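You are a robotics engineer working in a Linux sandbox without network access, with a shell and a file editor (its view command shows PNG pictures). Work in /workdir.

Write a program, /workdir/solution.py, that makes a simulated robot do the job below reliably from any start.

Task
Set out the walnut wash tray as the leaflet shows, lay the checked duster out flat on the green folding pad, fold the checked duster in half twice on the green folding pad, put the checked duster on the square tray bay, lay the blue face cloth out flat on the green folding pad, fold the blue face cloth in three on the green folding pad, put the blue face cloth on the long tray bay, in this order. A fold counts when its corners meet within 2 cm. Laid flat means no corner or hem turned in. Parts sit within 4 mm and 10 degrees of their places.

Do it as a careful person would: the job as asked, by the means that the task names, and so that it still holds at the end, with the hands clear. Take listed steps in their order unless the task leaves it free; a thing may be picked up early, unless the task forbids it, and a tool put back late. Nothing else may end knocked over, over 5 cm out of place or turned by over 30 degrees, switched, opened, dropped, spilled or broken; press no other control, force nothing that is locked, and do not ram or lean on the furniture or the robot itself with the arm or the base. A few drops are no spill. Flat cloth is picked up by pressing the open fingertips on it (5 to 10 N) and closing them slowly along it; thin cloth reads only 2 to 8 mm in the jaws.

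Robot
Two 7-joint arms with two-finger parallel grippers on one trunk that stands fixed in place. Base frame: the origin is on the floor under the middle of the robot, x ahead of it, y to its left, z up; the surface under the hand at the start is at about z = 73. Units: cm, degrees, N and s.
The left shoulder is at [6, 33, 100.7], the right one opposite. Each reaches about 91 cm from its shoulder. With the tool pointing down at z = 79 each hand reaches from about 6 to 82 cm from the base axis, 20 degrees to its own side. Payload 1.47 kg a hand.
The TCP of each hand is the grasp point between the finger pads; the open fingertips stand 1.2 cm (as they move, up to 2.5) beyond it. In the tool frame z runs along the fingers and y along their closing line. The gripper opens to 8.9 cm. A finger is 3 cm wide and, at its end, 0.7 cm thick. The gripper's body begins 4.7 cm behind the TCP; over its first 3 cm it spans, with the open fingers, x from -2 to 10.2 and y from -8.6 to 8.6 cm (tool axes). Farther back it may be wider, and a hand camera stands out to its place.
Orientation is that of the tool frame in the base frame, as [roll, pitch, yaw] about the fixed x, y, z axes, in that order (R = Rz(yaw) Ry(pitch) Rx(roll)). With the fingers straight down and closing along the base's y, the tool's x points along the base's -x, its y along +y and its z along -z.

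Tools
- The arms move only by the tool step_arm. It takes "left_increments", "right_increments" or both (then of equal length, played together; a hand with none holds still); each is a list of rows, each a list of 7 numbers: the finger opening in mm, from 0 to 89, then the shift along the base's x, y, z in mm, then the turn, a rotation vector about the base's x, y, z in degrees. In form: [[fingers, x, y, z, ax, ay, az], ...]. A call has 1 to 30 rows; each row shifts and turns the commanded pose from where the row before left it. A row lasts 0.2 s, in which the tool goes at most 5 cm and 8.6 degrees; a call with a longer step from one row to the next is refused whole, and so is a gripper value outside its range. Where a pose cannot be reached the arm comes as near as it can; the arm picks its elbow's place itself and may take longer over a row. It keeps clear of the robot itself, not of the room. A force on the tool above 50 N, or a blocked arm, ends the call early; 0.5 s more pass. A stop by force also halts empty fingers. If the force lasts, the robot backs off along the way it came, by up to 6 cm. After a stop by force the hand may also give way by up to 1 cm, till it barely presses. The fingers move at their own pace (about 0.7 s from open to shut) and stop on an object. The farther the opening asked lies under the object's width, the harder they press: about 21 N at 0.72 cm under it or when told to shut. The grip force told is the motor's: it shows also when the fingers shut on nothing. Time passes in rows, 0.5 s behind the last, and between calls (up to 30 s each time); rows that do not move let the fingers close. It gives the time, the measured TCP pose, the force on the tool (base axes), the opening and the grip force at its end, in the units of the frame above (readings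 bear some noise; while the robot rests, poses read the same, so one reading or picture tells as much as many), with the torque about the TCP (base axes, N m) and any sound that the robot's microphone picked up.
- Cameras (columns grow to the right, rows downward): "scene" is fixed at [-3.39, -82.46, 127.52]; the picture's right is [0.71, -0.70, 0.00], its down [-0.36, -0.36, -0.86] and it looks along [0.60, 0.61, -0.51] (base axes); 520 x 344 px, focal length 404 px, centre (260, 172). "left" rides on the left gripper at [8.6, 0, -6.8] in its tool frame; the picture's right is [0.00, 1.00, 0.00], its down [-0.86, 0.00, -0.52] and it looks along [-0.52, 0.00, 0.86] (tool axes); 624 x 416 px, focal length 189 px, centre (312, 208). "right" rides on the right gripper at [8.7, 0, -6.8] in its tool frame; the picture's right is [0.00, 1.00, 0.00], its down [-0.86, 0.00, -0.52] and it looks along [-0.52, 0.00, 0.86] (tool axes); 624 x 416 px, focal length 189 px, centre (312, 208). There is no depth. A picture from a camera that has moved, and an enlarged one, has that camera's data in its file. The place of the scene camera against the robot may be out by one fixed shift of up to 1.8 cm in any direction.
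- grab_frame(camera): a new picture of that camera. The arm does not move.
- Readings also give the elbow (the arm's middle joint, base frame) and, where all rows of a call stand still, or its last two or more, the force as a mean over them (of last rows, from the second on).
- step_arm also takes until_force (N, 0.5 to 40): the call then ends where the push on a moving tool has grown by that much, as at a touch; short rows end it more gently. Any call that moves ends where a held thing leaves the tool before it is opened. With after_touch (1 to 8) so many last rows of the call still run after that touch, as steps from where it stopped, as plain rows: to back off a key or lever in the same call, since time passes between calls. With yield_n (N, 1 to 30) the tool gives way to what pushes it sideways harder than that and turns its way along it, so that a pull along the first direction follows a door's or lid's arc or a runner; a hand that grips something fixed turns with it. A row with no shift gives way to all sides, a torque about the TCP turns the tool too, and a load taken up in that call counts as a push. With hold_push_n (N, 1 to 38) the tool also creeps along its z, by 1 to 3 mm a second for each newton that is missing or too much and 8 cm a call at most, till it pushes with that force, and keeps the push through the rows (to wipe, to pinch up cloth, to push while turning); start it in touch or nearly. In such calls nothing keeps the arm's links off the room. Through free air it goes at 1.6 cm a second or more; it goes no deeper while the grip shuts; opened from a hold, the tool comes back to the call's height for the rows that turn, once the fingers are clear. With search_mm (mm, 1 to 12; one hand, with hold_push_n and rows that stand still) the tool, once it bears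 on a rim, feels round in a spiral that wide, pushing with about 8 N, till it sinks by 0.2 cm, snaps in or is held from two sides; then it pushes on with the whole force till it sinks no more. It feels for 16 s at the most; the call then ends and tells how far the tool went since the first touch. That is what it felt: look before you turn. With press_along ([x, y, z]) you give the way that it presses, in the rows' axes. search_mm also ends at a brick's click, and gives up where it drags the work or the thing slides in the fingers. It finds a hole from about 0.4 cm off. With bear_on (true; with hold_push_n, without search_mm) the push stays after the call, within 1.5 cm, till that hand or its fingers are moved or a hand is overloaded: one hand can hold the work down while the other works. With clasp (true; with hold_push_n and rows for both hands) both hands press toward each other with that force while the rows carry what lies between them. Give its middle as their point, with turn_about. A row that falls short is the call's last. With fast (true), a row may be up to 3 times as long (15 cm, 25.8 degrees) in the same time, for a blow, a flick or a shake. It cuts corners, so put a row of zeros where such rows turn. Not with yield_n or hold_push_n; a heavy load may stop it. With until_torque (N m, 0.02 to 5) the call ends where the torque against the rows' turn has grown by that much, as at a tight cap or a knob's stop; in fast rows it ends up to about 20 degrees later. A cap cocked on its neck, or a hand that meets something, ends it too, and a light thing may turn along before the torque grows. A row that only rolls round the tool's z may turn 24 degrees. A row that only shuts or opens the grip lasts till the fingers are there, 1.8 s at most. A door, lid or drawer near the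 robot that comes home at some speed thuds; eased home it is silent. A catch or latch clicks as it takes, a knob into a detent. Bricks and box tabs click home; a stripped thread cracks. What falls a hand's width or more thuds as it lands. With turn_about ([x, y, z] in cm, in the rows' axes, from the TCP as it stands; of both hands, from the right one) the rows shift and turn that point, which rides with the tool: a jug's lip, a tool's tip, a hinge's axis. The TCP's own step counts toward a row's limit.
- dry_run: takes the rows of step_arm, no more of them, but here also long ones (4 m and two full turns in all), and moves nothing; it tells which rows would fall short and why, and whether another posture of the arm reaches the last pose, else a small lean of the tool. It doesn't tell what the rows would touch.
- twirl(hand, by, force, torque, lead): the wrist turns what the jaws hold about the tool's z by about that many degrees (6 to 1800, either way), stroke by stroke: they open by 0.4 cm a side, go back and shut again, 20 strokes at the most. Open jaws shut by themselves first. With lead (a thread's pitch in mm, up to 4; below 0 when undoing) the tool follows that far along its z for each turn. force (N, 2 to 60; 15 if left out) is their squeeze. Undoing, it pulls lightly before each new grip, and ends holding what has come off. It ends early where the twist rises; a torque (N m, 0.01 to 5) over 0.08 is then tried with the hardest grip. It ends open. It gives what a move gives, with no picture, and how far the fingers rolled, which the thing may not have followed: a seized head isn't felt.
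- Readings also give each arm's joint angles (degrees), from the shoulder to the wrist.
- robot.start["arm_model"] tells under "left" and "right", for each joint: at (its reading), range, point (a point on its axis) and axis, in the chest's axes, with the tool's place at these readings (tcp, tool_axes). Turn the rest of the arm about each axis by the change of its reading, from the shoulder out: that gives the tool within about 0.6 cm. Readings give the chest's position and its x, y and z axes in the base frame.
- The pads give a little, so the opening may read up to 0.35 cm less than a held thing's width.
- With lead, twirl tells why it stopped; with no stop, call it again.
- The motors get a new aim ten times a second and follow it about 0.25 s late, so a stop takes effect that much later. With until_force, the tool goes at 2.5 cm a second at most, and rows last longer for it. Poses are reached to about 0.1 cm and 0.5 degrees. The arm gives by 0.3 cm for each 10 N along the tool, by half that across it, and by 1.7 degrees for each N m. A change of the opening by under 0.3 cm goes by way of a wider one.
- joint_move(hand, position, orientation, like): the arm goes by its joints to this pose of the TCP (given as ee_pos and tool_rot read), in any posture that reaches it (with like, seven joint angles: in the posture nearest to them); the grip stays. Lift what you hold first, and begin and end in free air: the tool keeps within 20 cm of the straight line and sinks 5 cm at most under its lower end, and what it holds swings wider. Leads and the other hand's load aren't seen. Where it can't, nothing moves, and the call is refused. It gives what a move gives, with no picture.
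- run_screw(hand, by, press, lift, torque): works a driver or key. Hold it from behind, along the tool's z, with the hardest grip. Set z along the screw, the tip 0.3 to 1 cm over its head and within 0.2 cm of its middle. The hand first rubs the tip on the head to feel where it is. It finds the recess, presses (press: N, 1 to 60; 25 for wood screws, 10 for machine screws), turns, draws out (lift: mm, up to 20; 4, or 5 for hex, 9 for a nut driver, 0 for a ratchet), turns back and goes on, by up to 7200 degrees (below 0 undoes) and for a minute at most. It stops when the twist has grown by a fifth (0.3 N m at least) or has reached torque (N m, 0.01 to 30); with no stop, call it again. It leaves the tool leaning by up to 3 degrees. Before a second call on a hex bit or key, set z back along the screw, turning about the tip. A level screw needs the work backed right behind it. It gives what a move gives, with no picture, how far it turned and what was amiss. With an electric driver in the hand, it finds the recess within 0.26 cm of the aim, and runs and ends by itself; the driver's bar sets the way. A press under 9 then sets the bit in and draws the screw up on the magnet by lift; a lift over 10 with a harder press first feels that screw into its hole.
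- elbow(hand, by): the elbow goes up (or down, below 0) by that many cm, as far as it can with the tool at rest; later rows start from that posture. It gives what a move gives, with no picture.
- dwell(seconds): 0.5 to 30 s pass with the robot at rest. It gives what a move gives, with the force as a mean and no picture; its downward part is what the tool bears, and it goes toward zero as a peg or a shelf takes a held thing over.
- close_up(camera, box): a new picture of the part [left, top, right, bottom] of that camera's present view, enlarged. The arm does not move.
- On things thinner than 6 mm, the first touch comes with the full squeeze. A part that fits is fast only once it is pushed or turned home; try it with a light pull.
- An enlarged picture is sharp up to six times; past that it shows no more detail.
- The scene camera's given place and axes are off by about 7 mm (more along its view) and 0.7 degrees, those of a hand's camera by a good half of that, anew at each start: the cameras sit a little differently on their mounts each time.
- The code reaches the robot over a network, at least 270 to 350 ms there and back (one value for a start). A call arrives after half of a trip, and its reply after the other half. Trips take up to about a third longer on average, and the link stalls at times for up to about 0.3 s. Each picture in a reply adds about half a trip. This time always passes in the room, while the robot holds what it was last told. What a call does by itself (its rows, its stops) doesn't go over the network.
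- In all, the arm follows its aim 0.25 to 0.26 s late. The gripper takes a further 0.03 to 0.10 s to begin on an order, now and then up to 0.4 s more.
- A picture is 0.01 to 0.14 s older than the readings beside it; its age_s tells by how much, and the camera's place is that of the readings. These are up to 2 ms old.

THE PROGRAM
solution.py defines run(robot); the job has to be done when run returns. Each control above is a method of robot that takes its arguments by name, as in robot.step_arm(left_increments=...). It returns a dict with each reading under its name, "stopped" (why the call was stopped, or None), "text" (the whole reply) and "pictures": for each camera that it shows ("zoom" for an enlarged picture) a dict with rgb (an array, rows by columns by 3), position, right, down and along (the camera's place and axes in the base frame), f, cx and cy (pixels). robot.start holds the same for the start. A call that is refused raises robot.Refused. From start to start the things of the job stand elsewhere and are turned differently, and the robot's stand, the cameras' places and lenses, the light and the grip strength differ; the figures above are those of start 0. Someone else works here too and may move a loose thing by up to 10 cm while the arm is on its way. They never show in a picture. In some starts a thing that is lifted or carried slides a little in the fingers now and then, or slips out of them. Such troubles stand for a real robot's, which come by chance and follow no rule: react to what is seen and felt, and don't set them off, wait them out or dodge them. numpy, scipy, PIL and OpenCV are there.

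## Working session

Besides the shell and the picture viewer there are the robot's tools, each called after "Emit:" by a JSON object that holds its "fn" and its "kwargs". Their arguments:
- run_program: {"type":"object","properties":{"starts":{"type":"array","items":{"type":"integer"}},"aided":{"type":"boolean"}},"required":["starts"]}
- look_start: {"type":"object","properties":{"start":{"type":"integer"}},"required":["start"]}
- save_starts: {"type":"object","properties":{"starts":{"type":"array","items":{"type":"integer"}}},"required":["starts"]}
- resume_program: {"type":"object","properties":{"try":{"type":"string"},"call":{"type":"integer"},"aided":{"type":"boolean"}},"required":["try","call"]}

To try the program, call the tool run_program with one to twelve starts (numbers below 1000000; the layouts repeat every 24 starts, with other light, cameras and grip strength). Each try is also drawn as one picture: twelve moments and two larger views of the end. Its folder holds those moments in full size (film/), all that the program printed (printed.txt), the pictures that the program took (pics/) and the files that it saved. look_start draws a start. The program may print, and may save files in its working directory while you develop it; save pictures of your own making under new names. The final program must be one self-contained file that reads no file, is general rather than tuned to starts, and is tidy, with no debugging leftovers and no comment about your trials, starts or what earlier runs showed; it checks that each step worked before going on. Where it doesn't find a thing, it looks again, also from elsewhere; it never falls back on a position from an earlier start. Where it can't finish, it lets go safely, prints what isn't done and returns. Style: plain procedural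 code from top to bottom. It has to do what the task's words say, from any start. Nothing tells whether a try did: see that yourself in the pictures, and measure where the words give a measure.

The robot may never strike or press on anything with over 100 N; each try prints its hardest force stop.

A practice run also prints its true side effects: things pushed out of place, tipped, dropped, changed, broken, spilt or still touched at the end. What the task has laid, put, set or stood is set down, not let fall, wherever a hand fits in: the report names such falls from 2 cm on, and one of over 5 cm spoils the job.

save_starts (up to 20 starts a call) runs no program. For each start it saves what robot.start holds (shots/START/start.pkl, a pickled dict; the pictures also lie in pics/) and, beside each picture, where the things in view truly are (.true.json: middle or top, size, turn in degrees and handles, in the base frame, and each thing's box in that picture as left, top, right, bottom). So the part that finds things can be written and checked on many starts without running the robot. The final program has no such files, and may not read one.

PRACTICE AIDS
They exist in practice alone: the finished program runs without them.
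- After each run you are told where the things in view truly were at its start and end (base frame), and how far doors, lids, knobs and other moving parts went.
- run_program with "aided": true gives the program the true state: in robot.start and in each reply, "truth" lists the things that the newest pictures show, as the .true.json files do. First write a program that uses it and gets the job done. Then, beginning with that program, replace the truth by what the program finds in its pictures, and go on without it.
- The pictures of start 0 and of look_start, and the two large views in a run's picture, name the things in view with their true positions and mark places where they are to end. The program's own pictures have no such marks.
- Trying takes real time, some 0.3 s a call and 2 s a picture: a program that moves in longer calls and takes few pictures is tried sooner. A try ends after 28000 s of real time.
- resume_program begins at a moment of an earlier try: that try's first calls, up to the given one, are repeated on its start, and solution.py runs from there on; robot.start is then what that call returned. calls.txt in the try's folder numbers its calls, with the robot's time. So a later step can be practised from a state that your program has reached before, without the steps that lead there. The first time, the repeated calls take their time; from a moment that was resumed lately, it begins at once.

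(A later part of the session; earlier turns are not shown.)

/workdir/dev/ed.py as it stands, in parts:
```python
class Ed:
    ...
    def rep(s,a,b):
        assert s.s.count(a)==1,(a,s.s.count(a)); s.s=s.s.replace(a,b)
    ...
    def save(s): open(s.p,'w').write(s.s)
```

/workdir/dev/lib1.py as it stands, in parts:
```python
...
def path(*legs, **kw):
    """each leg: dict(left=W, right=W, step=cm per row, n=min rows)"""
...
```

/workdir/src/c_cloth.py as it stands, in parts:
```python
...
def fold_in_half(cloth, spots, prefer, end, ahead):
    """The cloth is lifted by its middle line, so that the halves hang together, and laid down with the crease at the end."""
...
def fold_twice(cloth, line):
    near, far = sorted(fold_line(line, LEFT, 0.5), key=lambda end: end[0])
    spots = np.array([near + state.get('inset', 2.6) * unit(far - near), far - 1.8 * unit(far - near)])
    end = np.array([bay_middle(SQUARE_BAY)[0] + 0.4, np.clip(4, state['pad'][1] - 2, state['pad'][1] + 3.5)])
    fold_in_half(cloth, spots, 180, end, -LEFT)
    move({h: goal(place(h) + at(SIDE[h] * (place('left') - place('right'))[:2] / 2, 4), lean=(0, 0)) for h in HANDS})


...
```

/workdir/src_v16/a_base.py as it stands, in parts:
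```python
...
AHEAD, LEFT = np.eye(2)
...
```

```bash
cd /workdir && python3 - <<'E'
import sys; sys.path.insert(0,'dev')
from ed import Ed
e=Ed('c_cloth.py')
e.rep("fold_in_half(cloth, spots, 180, end, -LEFT)","fold_in_half(cloth, spots, 0 if end[1] > 0 else 180, end, -LEFT)")
e.save()
E
cat src/a_base.py src/b_tray.py src/c_cloth.py src/x_exp4.py > solution.py; python3 dev/mock.py; python3 dev/undef.py
```

```text
[ 50.5 -11.5] [1.  0.1] True
    short of the bay 11.7 [11.76895929 -9.30008588]
   slingL lfar=73.8 llow=74.5 llean=54
[45.5 -6.5] [1.  0.1] True
    short of the bay 3.0 [  7.90117994 -57.43319037]
   slingL llean=58
[40.5 -6.5] [1.  0.1] True
    short of the bay 1.2 [ 14.32384572 -54.18327642]
   slingL llean=56
[50.5 -1.5] [1.  0.1] True
    short of the bay 0.3 [ 15. -56.]
   F2 hands=(1.8, [50.0, -3.0, 79.0], [180.0, -7.0, 36.0], [39.0, -3.0, 80.0], [360.0, 16.0, 40.0])
   slingL llean=58
[40.5  8.5] [1.  0.1] True
[45.5  3.5] [1.  0.1] True
[50.5  8.5] [1.  0.1] True
   look hands=(2.1, [40.0, -5.0, 96.0], [3.0, 0.0, -0.0], [49.0, -16.0, 97.0], [129.0, -0.0, -0.0])
undefined set()
unused ['set_out_tray'] dups []
```

Emit:
{"fn": "run_program", "kwargs": {"starts": [0,4,10,6,12,16,3,7,11,1,5,15], "aided": true}}

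```text
start 0: the program ran to its end; ended at 306 s after 113 calls; force stops 0; side effects: wash duster is still touched; picture: runs/017_start0/film.png
truly, at the start (base frame, cm): white soap dish middle [74.2, -0.9, 74.2], turned -75.0 degrees; lilac guest soap middle [70.5, 12.4, 74.2], turned 88.0 degrees; teal tooth mug middle [73.8, -13.5, 77.2], turned -121.0 degrees; green shampoo bottle middle [72.5, -29.0, 76.6], turned -93.0 degrees; orange shower gel bottle middle [74.1, -38.0, 76.6], turned 12.0 degrees; pink lotion bottle middle [71.8, -22.5, 76.6], turned 65.0 degrees; checked duster middle [43.1, 19.0, 74.8]; green folding pad top [50.5, -11.5, 73.3], turned 90.0 degrees; square tray bay top [44.3, -41.2, 73.6], turned 90.0 degrees; blue face cloth middle [63.1, 24.0, 75.3]; long tray bay top [50.5, -56.6, 73.6], turned 90.0 degrees; walnut wash tray middle [50.5, -47.5, 73.9], turned -90.0 degrees
truly, at the end (base frame, cm): white soap dish middle [74.2, -0.9, 74.2], turned -75.0 degrees; lilac guest soap middle [70.5, 12.4, 74.2], turned 88.0 degrees; teal tooth mug middle [73.8, -13.5, 77.2], turned -121.0 degrees; green shampoo bottle middle [72.5, -29.0, 76.6], turned -93.0 degrees; orange shower gel bottle middle [74.1, -38.0, 76.6], turned 12.0 degrees; pink lotion bottle middle [71.8, -22.5, 76.6], turned 65.0 degrees; checked duster middle [51.6, -15.7, 80.9]; green folding pad top [50.5, -11.5, 73.3], turned 90.0 degrees; square tray bay top [44.3, -41.2, 73.6], turned 90.0 degrees; blue face cloth middle [63.1, 24.0, 75.3]; long tray bay top [50.5, -56.6, 73.6], turned 90.0 degrees; walnut wash tray middle [50.5, -47.5, 73.9], turned -90.0 degrees; wash tray leaflet middle [93.2, -14.8, 86.3], turned -89.0 degrees

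start 4: the program ran to its end; ended at 364 s after 135 calls; force stops 0; side effects: none; picture: runs/017_start4/film.png
truly, at the start (base frame, cm): white soap dish middle [68.6, 9.7, 74.2], turned 95.0 degrees; lilac guest soap middle [70.3, -6.7, 74.2], turned 148.0 degrees; teal tooth mug middle [71.3, -29.8, 77.2], turned 175.0 degrees; green shampoo bottle middle [67.8, -20.2, 76.6], turned -129.0 degrees; orange shower gel bottle middle [67.0, -39.1, 76.6], turned -18.0 degrees; pink lotion bottle middle [73.1, 1.2, 76.6], turned 86.0 degrees; checked duster middle [40.0, 30.1, 75.2]; green folding pad top [45.5, -1.5, 73.3], turned 90.0 degrees; square tray bay top [39.3, -31.2, 73.6], turned 90.0 degrees; blue face cloth middle [65.7, 31.2, 74.9]; long tray bay top [45.5, -46.6, 73.6], turned 90.0 degrees; walnut wash tray middle [45.5, -37.5, 73.9], turned -90.0 degrees
truly, at the end (base frame, cm): white soap dish middle [68.6, 9.7, 74.2], turned 95.0 degrees; lilac guest soap middle [70.3, -6.7, 74.2], turned 148.0 degrees; teal tooth mug middle [71.3, -29.8, 77.2], turned 175.0 degrees; green shampoo bottle middle [67.8, -20.2, 76.6], turned -129.0 degrees; orange shower gel bottle middle [67.0, -39.1, 76.6], turned -18.0 degrees; pink lotion bottle middle [73.1, 1.2, 76.6], turned 86.0 degrees; checked duster middle [37.5, -28.0, 74.4]; green folding pad top [45.5, -1.5, 73.3], turned 90.0 degrees; square tray bay top [39.3, -31.2, 73.6], turned 90.0 degrees; blue face cloth middle [65.7, 31.2, 74.9]; long tray bay top [45.5, -46.6, 73.6], turned 90.0 degrees; walnut wash tray middle [45.5, -37.5, 73.9], turned -90.0 degrees

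start 10: the program ran to its end; ended at 245 s after 93 calls; force stops 1, the hardest at 50 N; side effects: wash duster is still touched; picture: runs/017_start10/film.png
truly, at the start (base frame, cm): white soap dish middle [69.2, 15.5, 74.2], turned -91.0 degrees; lilac guest soap middle [68.0, 28.4, 74.2], turned -153.0 degrees; teal tooth mug middle [68.7, 5.6, 77.2], turned -169.0 degrees; green shampoo bottle middle [65.4, -18.7, 76.6], turned -118.0 degrees; orange shower gel bottle middle [67.2, -8.0, 76.6], turned 25.0 degrees; pink lotion bottle middle [71.5, -22.2, 76.6], turned 118.0 degrees; checked duster middle [33.9, 35.1, 75.4]; green folding pad top [45.5, 8.5, 73.3], turned 90.0 degrees; square tray bay top [39.3, -21.2, 73.6], turned 90.0 degrees; blue face cloth middle [57.3, 44.7, 75.0]; long tray bay top [45.5, -36.6, 73.6], turned 90.0 degrees; walnut wash tray middle [45.5, -27.5, 73.9], turned -90.0 degrees; wash tray leaflet middle [85.9, 3.7, 86.3], turned -88.0 degrees
truly, at the end (base frame, cm): white soap dish middle [69.2, 15.5, 74.2], turned -91.0 degrees; lilac guest soap middle [68.0, 28.4, 74.2], turned -153.0 degrees; teal tooth mug middle [68.7, 5.6, 77.2], turned -169.0 degrees; green shampoo bottle middle [65.4, -18.7, 76.6], turned -118.0 degrees; orange shower gel bottle middle [67.2, -8.0, 76.6], turned 25.0 degrees; pink lotion bottle middle [71.5, -22.2, 76.6], turned 118.0 degrees; checked duster middle [47.0, 16.4, 74.4]; green folding pad top [45.5, 8.5, 73.3], turned 90.0 degrees; square tray bay top [39.3, -21.2, 73.6], turned 90.0 degrees; blue face cloth middle [57.3, 44.7, 75.0]; long tray bay top [45.5, -36.6, 73.6], turned 90.0 degrees; walnut wash tray middle [45.5, -27.5, 73.9], turned -90.0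 degrees; wash tray leaflet middle [85.9, 3.7, 86.3], turned -88.0 degrees

start 6: the program ran to its end; ended at 404 s after 148 calls; force stops 0; side effects: none; picture: runs/017_start6/film.png
truly, at the start (base frame, cm): white soap dish middle [64.3, -10.0, 74.2], turned 43.0 degrees; lilac guest soap middle [64.3, 14.9, 74.2], turned 59.0 degrees; teal tooth mug middle [70.3, -34.8, 77.2], turned 148.0 degrees; green shampoo bottle middle [59.6, -46.0, 76.6], turned 169.0 degrees; orange shower gel bottle middle [62.0, -34.5, 76.6], turned -148.0 degrees; pink lotion bottle middle [63.5, -25.3, 76.6], turned -48.0 degrees; checked duster middle [28.4, 24.2, 75.0]; green folding pad top [40.5, -6.5, 73.3], turned 90.0 degrees; square tray bay top [34.3, -36.2, 73.6], turned 90.0 degrees; blue face cloth middle [51.2, 27.5, 75.4]; long tray bay top [40.5, -51.6, 73.6], turned 90.0 degrees; walnut wash tray middle [40.5, -42.5, 73.9], turned -90.0 degrees
truly, at the end (base frame, cm): white soap dish middle [64.3, -10.0, 74.2], turned 43.0 degrees; lilac guest soap middle [64.3, 14.9, 74.2], turned 59.0 degrees; teal tooth mug middle [70.3, -34.8, 77.2], turned 148.0 degrees; green shampoo bottle middle [59.6, -46.0, 76.6], turned 169.0 degrees; orange shower gel bottle middle [62.0, -34.5, 76.6], turned -148.0 degrees; pink lotion bottle middle [63.5, -25.3, 76.6], turned -48.0 degrees; checked duster middle [33.6, -33.3, 74.9]; green folding pad top [40.5, -6.5, 73.3], turned 90.0 degrees; square tray bay top [34.3, -36.2, 73.6], turned 90.0 degrees; blue face cloth middle [51.2, 27.5, 75.4]; long tray bay top [40.5, -51.6, 73.6], turned 90.0 degrees; walnut wash tray middle [40.5, -42.5, 73.9], turned -90.0 degrees

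start 12: the program ran to its end; ended at 360 s after 132 calls; force stops 0; side effects: none; picture: runs/017_start12/film.png
truly, at the start (base frame, cm): white soap dish middle [76.2, 3.2, 74.2], turned -67.0 degrees; lilac guest soap middle [76.2, 17.0, 74.2], turned 43.0 degrees; teal tooth mug middle [77.1, -10.6, 77.2], turned 40.0 degrees; green shampoo bottle middle [73.1, -41.7, 76.6], turned 14.0 degrees; orange shower gel bottle middle [75.4, -25.6, 76.6], turned -162.0 degrees; pink lotion bottle middle [70.1, -5.6, 76.6], turned 92.0 degrees; checked duster middle [36.3, 26.4, 74.4]; green folding pad top [50.5, -1.5, 73.3], turned 90.0 degrees; square tray bay top [44.3, -31.2, 73.6], turned 90.0 degrees; blue face cloth middle [60.4, 28.7, 75.2]; long tray bay top [50.5, -46.6, 73.6], turned 90.0 degrees; walnut wash tray middle [50.5, -37.5, 73.9], turned -90.0 degrees; wash tray leaflet middle [92.9, -5.0, 86.3], turned -90.0 degrees
truly, at the end (base frame, cm): white soap dish middle [76.2, 3.2, 74.2], turned -67.0 degrees; lilac guest soap middle [76.2, 17.0, 74.2], turned 43.0 degrees; teal tooth mug middle [77.1, -10.6, 77.2], turned 40.0 degrees; green shampoo bottle middle [73.1, -41.7, 76.6], turned 14.0 degrees; orange shower gel bottle middle [75.4, -25.6, 76.6], turned -162.0 degrees; pink lotion bottle middle [70.1, -5.6, 76.6], turned 92.0 degrees; checked duster middle [43.6, -29.1, 74.7]; green folding pad top [50.5, -1.5, 73.3], turned 90.0 degrees; square tray bay top [44.3, -31.2, 73.6], turned 90.0 degrees; blue face cloth middle [60.4, 28.7, 75.2]; long tray bay top [50.5, -46.6, 73.6], turned 90.0 degrees; walnut wash tray middle [50.5, -37.5, 73.9], turned -90.0 degrees

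start 16: the program ran to its end; ended at 393 s after 153 calls; force stops 0; side effects: wash duster is still touched; picture: runs/017_start16/film.png
truly, at the start (base frame, cm): white soap dish middle [68.4, 10.1, 74.2], turned 90.0 degrees; lilac guest soap middle [60.2, 11.5, 74.2], turned -99.0 degrees; teal tooth mug middle [61.2, -1.8, 77.2], turned 90.0 degrees; green shampoo bottle middle [63.3, 22.8, 76.6], turned 120.0 degrees; orange shower gel bottle middle [68.1, -3.9, 76.6], turned -165.0 degrees; pink lotion bottle middle [61.7, -23.9, 76.6], turned -76.0 degrees; checked duster middle [37.4, 40.0, 74.7]; green folding pad top [40.5, 8.5, 73.3], turned 90.0 degrees; square tray bay top [34.3, -21.2, 73.6], turned 90.0 degrees; blue face cloth middle [53.7, 42.4, 74.8]; long tray bay top [40.5, -36.6, 73.6], turned 90.0 degrees; walnut wash tray middle [40.5, -27.5, 73.9], turned -90.0 degrees; wash tray leaflet middle [82.9, 5.0, 86.3], turned -90.0 degrees
truly, at the end (base frame, cm): white soap dish middle [68.4, 10.1, 74.2], turned 90.0 degrees; lilac guest soap middle [60.2, 11.5, 74.2], turned -99.0 degrees; teal tooth mug middle [65.7, -0.4, 77.2], turned 117.0 degrees; green shampoo bottle middle [63.3, 22.8, 76.6], turned 120.0 degrees; orange shower gel bottle middle [68.1, -3.9, 76.6], turned -165.0 degrees; pink lotion bottle middle [61.7, -23.9, 76.6], turned -76.0 degrees; checked duster middle [44.2, 6.5, 77.7]; green folding pad top [40.5, 8.5, 73.3], turned 90.0 degrees; square tray bay top [34.3, -21.2, 73.6], turned 90.0 degrees; blue face cloth middle [53.6, 42.4, 74.8]; long tray bay top [40.5, -36.6, 73.6], turned 90.0 degrees; wash tray leaflet middle [82.9, 5.0, 86.3], turned -90.0 degrees; walnut wash tray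 middle [40.5, -27.5, 73.9], turned -90.0 degrees

start 3: the program ran to its end; ended at 291 s after 110 calls; force stops 0; side effects: wash towel is still touched; picture: runs/017_start3/film.png
truly, at the start (base frame, cm): white soap dish middle [71.1, -2.7, 74.2], turned -87.0 degrees; lilac guest soap middle [70.3, 11.3, 74.2], turned 56.0 degrees; teal tooth mug middle [68.9, -14.0, 77.2], turned -161.0 degrees; green shampoo bottle middle [69.6, -42.3, 76.6], turned -92.0 degrees; orange shower gel bottle middle [70.7, -26.9, 76.6], turned 104.0 degrees; pink lotion bottle middle [75.4, -37.0, 76.6], turned -172.0 degrees; checked duster middle [35.9, 15.7, 75.4]; green folding pad top [45.5, -6.5, 73.3], turned 90.0 degrees; square tray bay top [39.3, -36.2, 73.6], turned 90.0 degrees; blue face cloth middle [58.1, 25.9, 75.0]; long tray bay top [45.5, -51.6, 73.6], turned 90.0 degrees; walnut wash tray middle [45.5, -42.5, 73.9], turned -90.0 degrees
truly, at the end (base frame, cm): white soap dish middle [71.1, -2.7, 74.2], turned -87.0 degrees; lilac guest soap middle [70.3, 11.3, 74.2], turned 56.0 degrees; teal tooth mug middle [68.9, -14.0, 77.2], turned -161.0 degrees; green shampoo bottle middle [69.6, -42.3, 76.6], turned -92.0 degrees; orange shower gel bottle middle [70.7, -26.9, 76.6], turned 104.0 degrees; pink lotion bottle middle [75.4, -37.0, 76.6], turned -172.0 degrees; checked duster middle [35.9, 15.7, 75.4]; green folding pad top [45.5, -6.5, 73.3], turned 90.0 degrees; square tray bay top [39.3, -36.2, 73.6], turned 90.0 degrees; blue face cloth middle [42.5, -12.7, 74.0]; long tray bay top [45.5, -51.6, 73.6], turned 90.0 degrees; wash tray leaflet middle [86.4, -10.6, 86.3], turned -91.0 degrees; walnut wash tray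 middle [45.5, -42.5, 73.9], turned -90.0 degrees

start 7: the program ran to its end; ended at 475 s after 200 calls; force stops 0; side effects: none; picture: runs/017_start7/film.png
truly, at the start (base frame, cm): white soap dish middle [70.5, 9.1, 74.2], turned 20.0 degrees; lilac guest soap middle [72.4, 22.7, 74.2], turned -38.0 degrees; teal tooth mug middle [72.5, -7.2, 77.2], turned -80.0 degrees; green shampoo bottle middle [67.2, -22.6, 76.6], turned -173.0 degrees; orange shower gel bottle middle [70.0, -39.1, 76.6], turned -28.0 degrees; pink lotion bottle middle [66.6, -16.7, 76.6], turned 102.0 degrees; checked duster middle [37.4, 34.1, 74.8]; green folding pad top [45.5, 3.5, 73.3], turned 90.0 degrees; square tray bay top [39.3, -26.2, 73.6], turned 90.0 degrees; blue face cloth middle [57.0, 33.1, 75.1]; long tray bay top [45.5, -41.6, 73.6], turned 90.0 degrees; walnut wash tray middle [45.5, -32.5, 73.9], turned -90.0 degrees
truly, at the end (base frame, cm): white soap dish middle [70.5, 9.1, 74.2], turned 20.0 degrees; lilac guest soap middle [72.4, 22.7, 74.2], turned -38.0 degrees; teal tooth mug middle [72.5, -7.2, 77.2], turned -80.0 degrees; green shampoo bottle middle [67.2, -22.6, 76.6], turned -173.0 degrees; orange shower gel bottle middle [70.0, -39.1, 76.6], turned -28.0 degrees; pink lotion bottle middle [66.6, -16.7, 76.6], turned 102.0 degrees; checked duster middle [37.4, 34.1, 74.8]; green folding pad top [45.5, 3.5, 73.3], turned 90.0 degrees; square tray bay top [39.3, -26.2, 73.6], turned 90.0 degrees; blue face cloth middle [46.7, 1.6, 73.7]; long tray bay top [45.5, -41.6, 73.6], turned 90.0 degrees; walnut wash tray middle [45.5, -32.5, 73.9], turned -90.0 degrees

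start 11: the program ran to its end; ended at 458 s after 168 calls; force stops 0; side effects: none; picture: runs/017_start11/film.png
truly, at the start (base frame, cm): white soap dish middle [65.4, 15.7, 74.2], turned 30.0 degrees; lilac guest soap middle [64.9, 26.6, 74.2], turned -21.0 degrees; teal tooth mug middle [68.0, 0.2, 77.2], turned 16.0 degrees; green shampoo bottle middle [63.5, -16.7, 76.6], turned -123.0 degrees; orange shower gel bottle middle [67.6, -27.8, 76.6], turned 117.0 degrees; pink lotion bottle middle [66.9, -8.4, 76.6], turned 116.0 degrees; checked duster middle [36.3, 31.1, 75.1]; green folding pad top [40.5, 8.5, 73.3], turned 90.0 degrees; square tray bay top [34.3, -21.2, 73.6], turned 90.0 degrees; blue face cloth middle [57.1, 39.1, 75.1]; long tray bay top [40.5, -36.6, 73.6], turned 90.0 degrees; walnut wash tray middle [40.5, -27.5, 73.9], turned -90.0 degrees
truly, at the end (base frame, cm): white soap dish middle [65.4, 15.7, 74.2], turned 30.0 degrees; lilac guest soap middle [64.9, 26.6, 74.2], turned -21.0 degrees; teal tooth mug middle [68.0, 0.2, 77.2], turned 16.0 degrees; green shampoo bottle middle [63.5, -16.7, 76.6], turned -123.0 degrees; orange shower gel bottle middle [67.6, -27.8, 76.6], turned 117.0 degrees; pink lotion bottle middle [66.9, -8.4, 76.6], turned 116.0 degrees; checked duster middle [35.9, 31.0, 75.0]; green folding pad top [40.5, 8.5, 73.3], turned 90.0 degrees; square tray bay top [34.3, -21.2, 73.6], turned 90.0 degrees; blue face cloth middle [40.3, -36.0, 74.2]; long tray bay top [40.5, -36.6, 73.6], turned 90.0 degrees; walnut wash tray middle [40.5, -27.5, 73.9], turned -90.0 degrees

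start 1: the program ran to its end; ended at 388 s after 146 calls; force stops 0; side effects: none; picture: runs/017_start1/film.png
truly, at the start (base frame, cm): white soap dish middle [74.7, 0.9, 74.2], turned -101.0 degrees; lilac guest soap middle [73.0, 21.9, 74.2], turned 25.0 degrees; teal tooth mug middle [76.5, -12.9, 77.2], turned -168.0 degrees; green shampoo bottle middle [70.5, -25.4, 76.6], turned -102.0 degrees; orange shower gel bottle middle [70.1, -36.2, 76.6], turned 90.0 degrees; pink lotion bottle middle [80.8, -29.3, 76.6], turned 148.0 degrees; checked duster middle [46.2, 28.5, 75.0]; green folding pad top [50.5, -1.5, 73.3], turned 90.0 degrees; square tray bay top [44.3, -31.2, 73.6], turned 90.0 degrees; blue face cloth middle [62.8, 29.7, 75.2]; long tray bay top [50.5, -46.6, 73.6], turned 90.0 degrees; walnut wash tray middle [50.5, -37.5, 73.9], turned -90.0 degrees
truly, at the end (base frame, cm): white soap dish middle [74.7, 0.9, 74.2], turned -101.0 degrees; lilac guest soap middle [73.0, 21.9, 74.2], turned 25.0 degrees; teal tooth mug middle [76.5, -12.9, 77.2], turned -168.0 degrees; green shampoo bottle middle [70.5, -25.4, 76.6], turned -102.0 degrees; orange shower gel bottle middle [70.1, -36.2, 76.6], turned 90.0 degrees; pink lotion bottle middle [80.8, -29.3, 76.6], turned 148.0 degrees; checked duster middle [46.2, 28.5, 75.0]; green folding pad top [50.5, -1.5, 73.3], turned 90.0 degrees; square tray bay top [44.3, -31.2, 73.6], turned 90.0 degrees; blue face cloth middle [49.8, -42.6, 74.6]; long tray bay top [50.5, -46.6, 73.6], turned 90.0 degrees; walnut wash tray middle [50.5, -37.5, 73.9], turned -90.0 degrees

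start 5: the program ran to its end; ended at 357 s after 135 calls; force stops 0; side effects: wash towel is still touched; picture: runs/017_start5/film.png
truly, at the start (base frame, cm): white soap dish middle [63.7, -1.0, 74.2], turned -78.0 degrees; lilac guest soap middle [64.8, 14.9, 74.2], turned -172.0 degrees; teal tooth mug middle [64.5, -15.6, 77.2], turned -166.0 degrees; green shampoo bottle middle [67.9, -23.6, 76.6], turned 143.0 degrees; orange shower gel bottle middle [59.9, -36.1, 76.6], turned -115.0 degrees; pink lotion bottle middle [71.8, -34.2, 76.6], turned -104.0 degrees; checked duster middle [27.2, 24.7, 74.5]; green folding pad top [40.5, -1.5, 73.3], turned 90.0 degrees; square tray bay top [34.3, -31.2, 73.6], turned 90.0 degrees; blue face cloth middle [50.0, 35.5, 74.9]; long tray bay top [40.5, -46.6, 73.6], turned 90.0 degrees; walnut wash tray middle [40.5, -37.5, 73.9], turned -90.0 degrees; wash tray leaflet middle [82.1, -2.0, 86.3], turned -88.0 degrees
truly, at the end (base frame, cm): white soap dish middle [63.7, -1.0, 74.2], turned -78.0 degrees; lilac guest soap middle [64.8, 14.9, 74.2], turned -172.0 degrees; teal tooth mug middle [64.5, -15.6, 77.2], turned -166.0 degrees; green shampoo bottle middle [67.9, -23.6, 76.6], turned 143.0 degrees; orange shower gel bottle middle [59.9, -36.1, 76.6], turned -115.0 degrees; pink lotion bottle middle [71.8, -34.2, 76.6], turned -104.0 degrees; checked duster middle [27.2, 24.7, 74.5]; green folding pad top [40.5, -1.5, 73.3], turned 90.0 degrees; square tray bay top [34.3, -31.2, 73.6], turned 90.0 degrees; blue face cloth middle [45.8, -9.9, 74.2]; long tray bay top [40.5, -46.6, 73.6], turned 90.0 degrees; walnut wash tray middle [40.5, -37.5, 73.9], turned -90.0 degrees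; wash tray leaflet middle [82.1, -2.0, 86.3], turned -88.0 degrees

start 15: the program ran to its end; ended at 414 s after 159 calls; force stops 0; side effects: none; picture: runs/017_start15/film.png
truly, at the start (base frame, cm): white soap dish middle [74.0, 14.0, 74.2], turned -99.0 degrees; lilac guest soap middle [74.9, 30.2, 74.2], turned -43.0 degrees; teal tooth mug middle [72.7, 2.6, 77.2], turned -93.0 degrees; green shampoo bottle middle [70.3, -13.8, 76.6], turned -130.0 degrees; orange shower gel bottle middle [69.8, -5.9, 76.6], turned -35.0 degrees; pink lotion bottle middle [77.5, -11.1, 76.6], turned 18.0 degrees; checked duster middle [34.3, 34.3, 72.8]; green folding pad top [50.5, 8.5, 73.3], turned 90.0 degrees; square tray bay top [44.3, -21.2, 73.6], turned 90.0 degrees; blue face cloth middle [59.0, 43.8, 75.1]; long tray bay top [50.5, -36.6, 73.6], turned 90.0 degrees; walnut wash tray middle [50.5, -27.5, 73.9], turned -90.0 degrees
truly, at the end (base frame, cm): white soap dish middle [74.0, 14.0, 74.2], turned -99.0 degrees; lilac guest soap middle [74.9, 30.2, 74.2], turned -43.0 degrees; teal tooth mug middle [74.7, 2.0, 77.2], turned -97.0 degrees; green shampoo bottle middle [70.3, -13.8, 76.6], turned -130.0 degrees; orange shower gel bottle middle [69.8, -5.9, 76.6], turned -35.0 degrees; pink lotion bottle middle [77.5, -11.1, 76.6], turned 18.0 degrees; checked duster middle [34.3, 34.3, 72.8]; green folding pad top [50.5, 8.5, 73.3], turned 90.0 degrees; square tray bay top [44.2, -21.2, 73.6], turned 90.0 degrees; blue face cloth middle [50.0, -36.1, 74.1]; long tray bay top [50.5, -36.6, 73.6], turned 90.0 degrees; walnut wash tray middle [50.5, -27.5, 73.9], turned -90.0 degrees
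```

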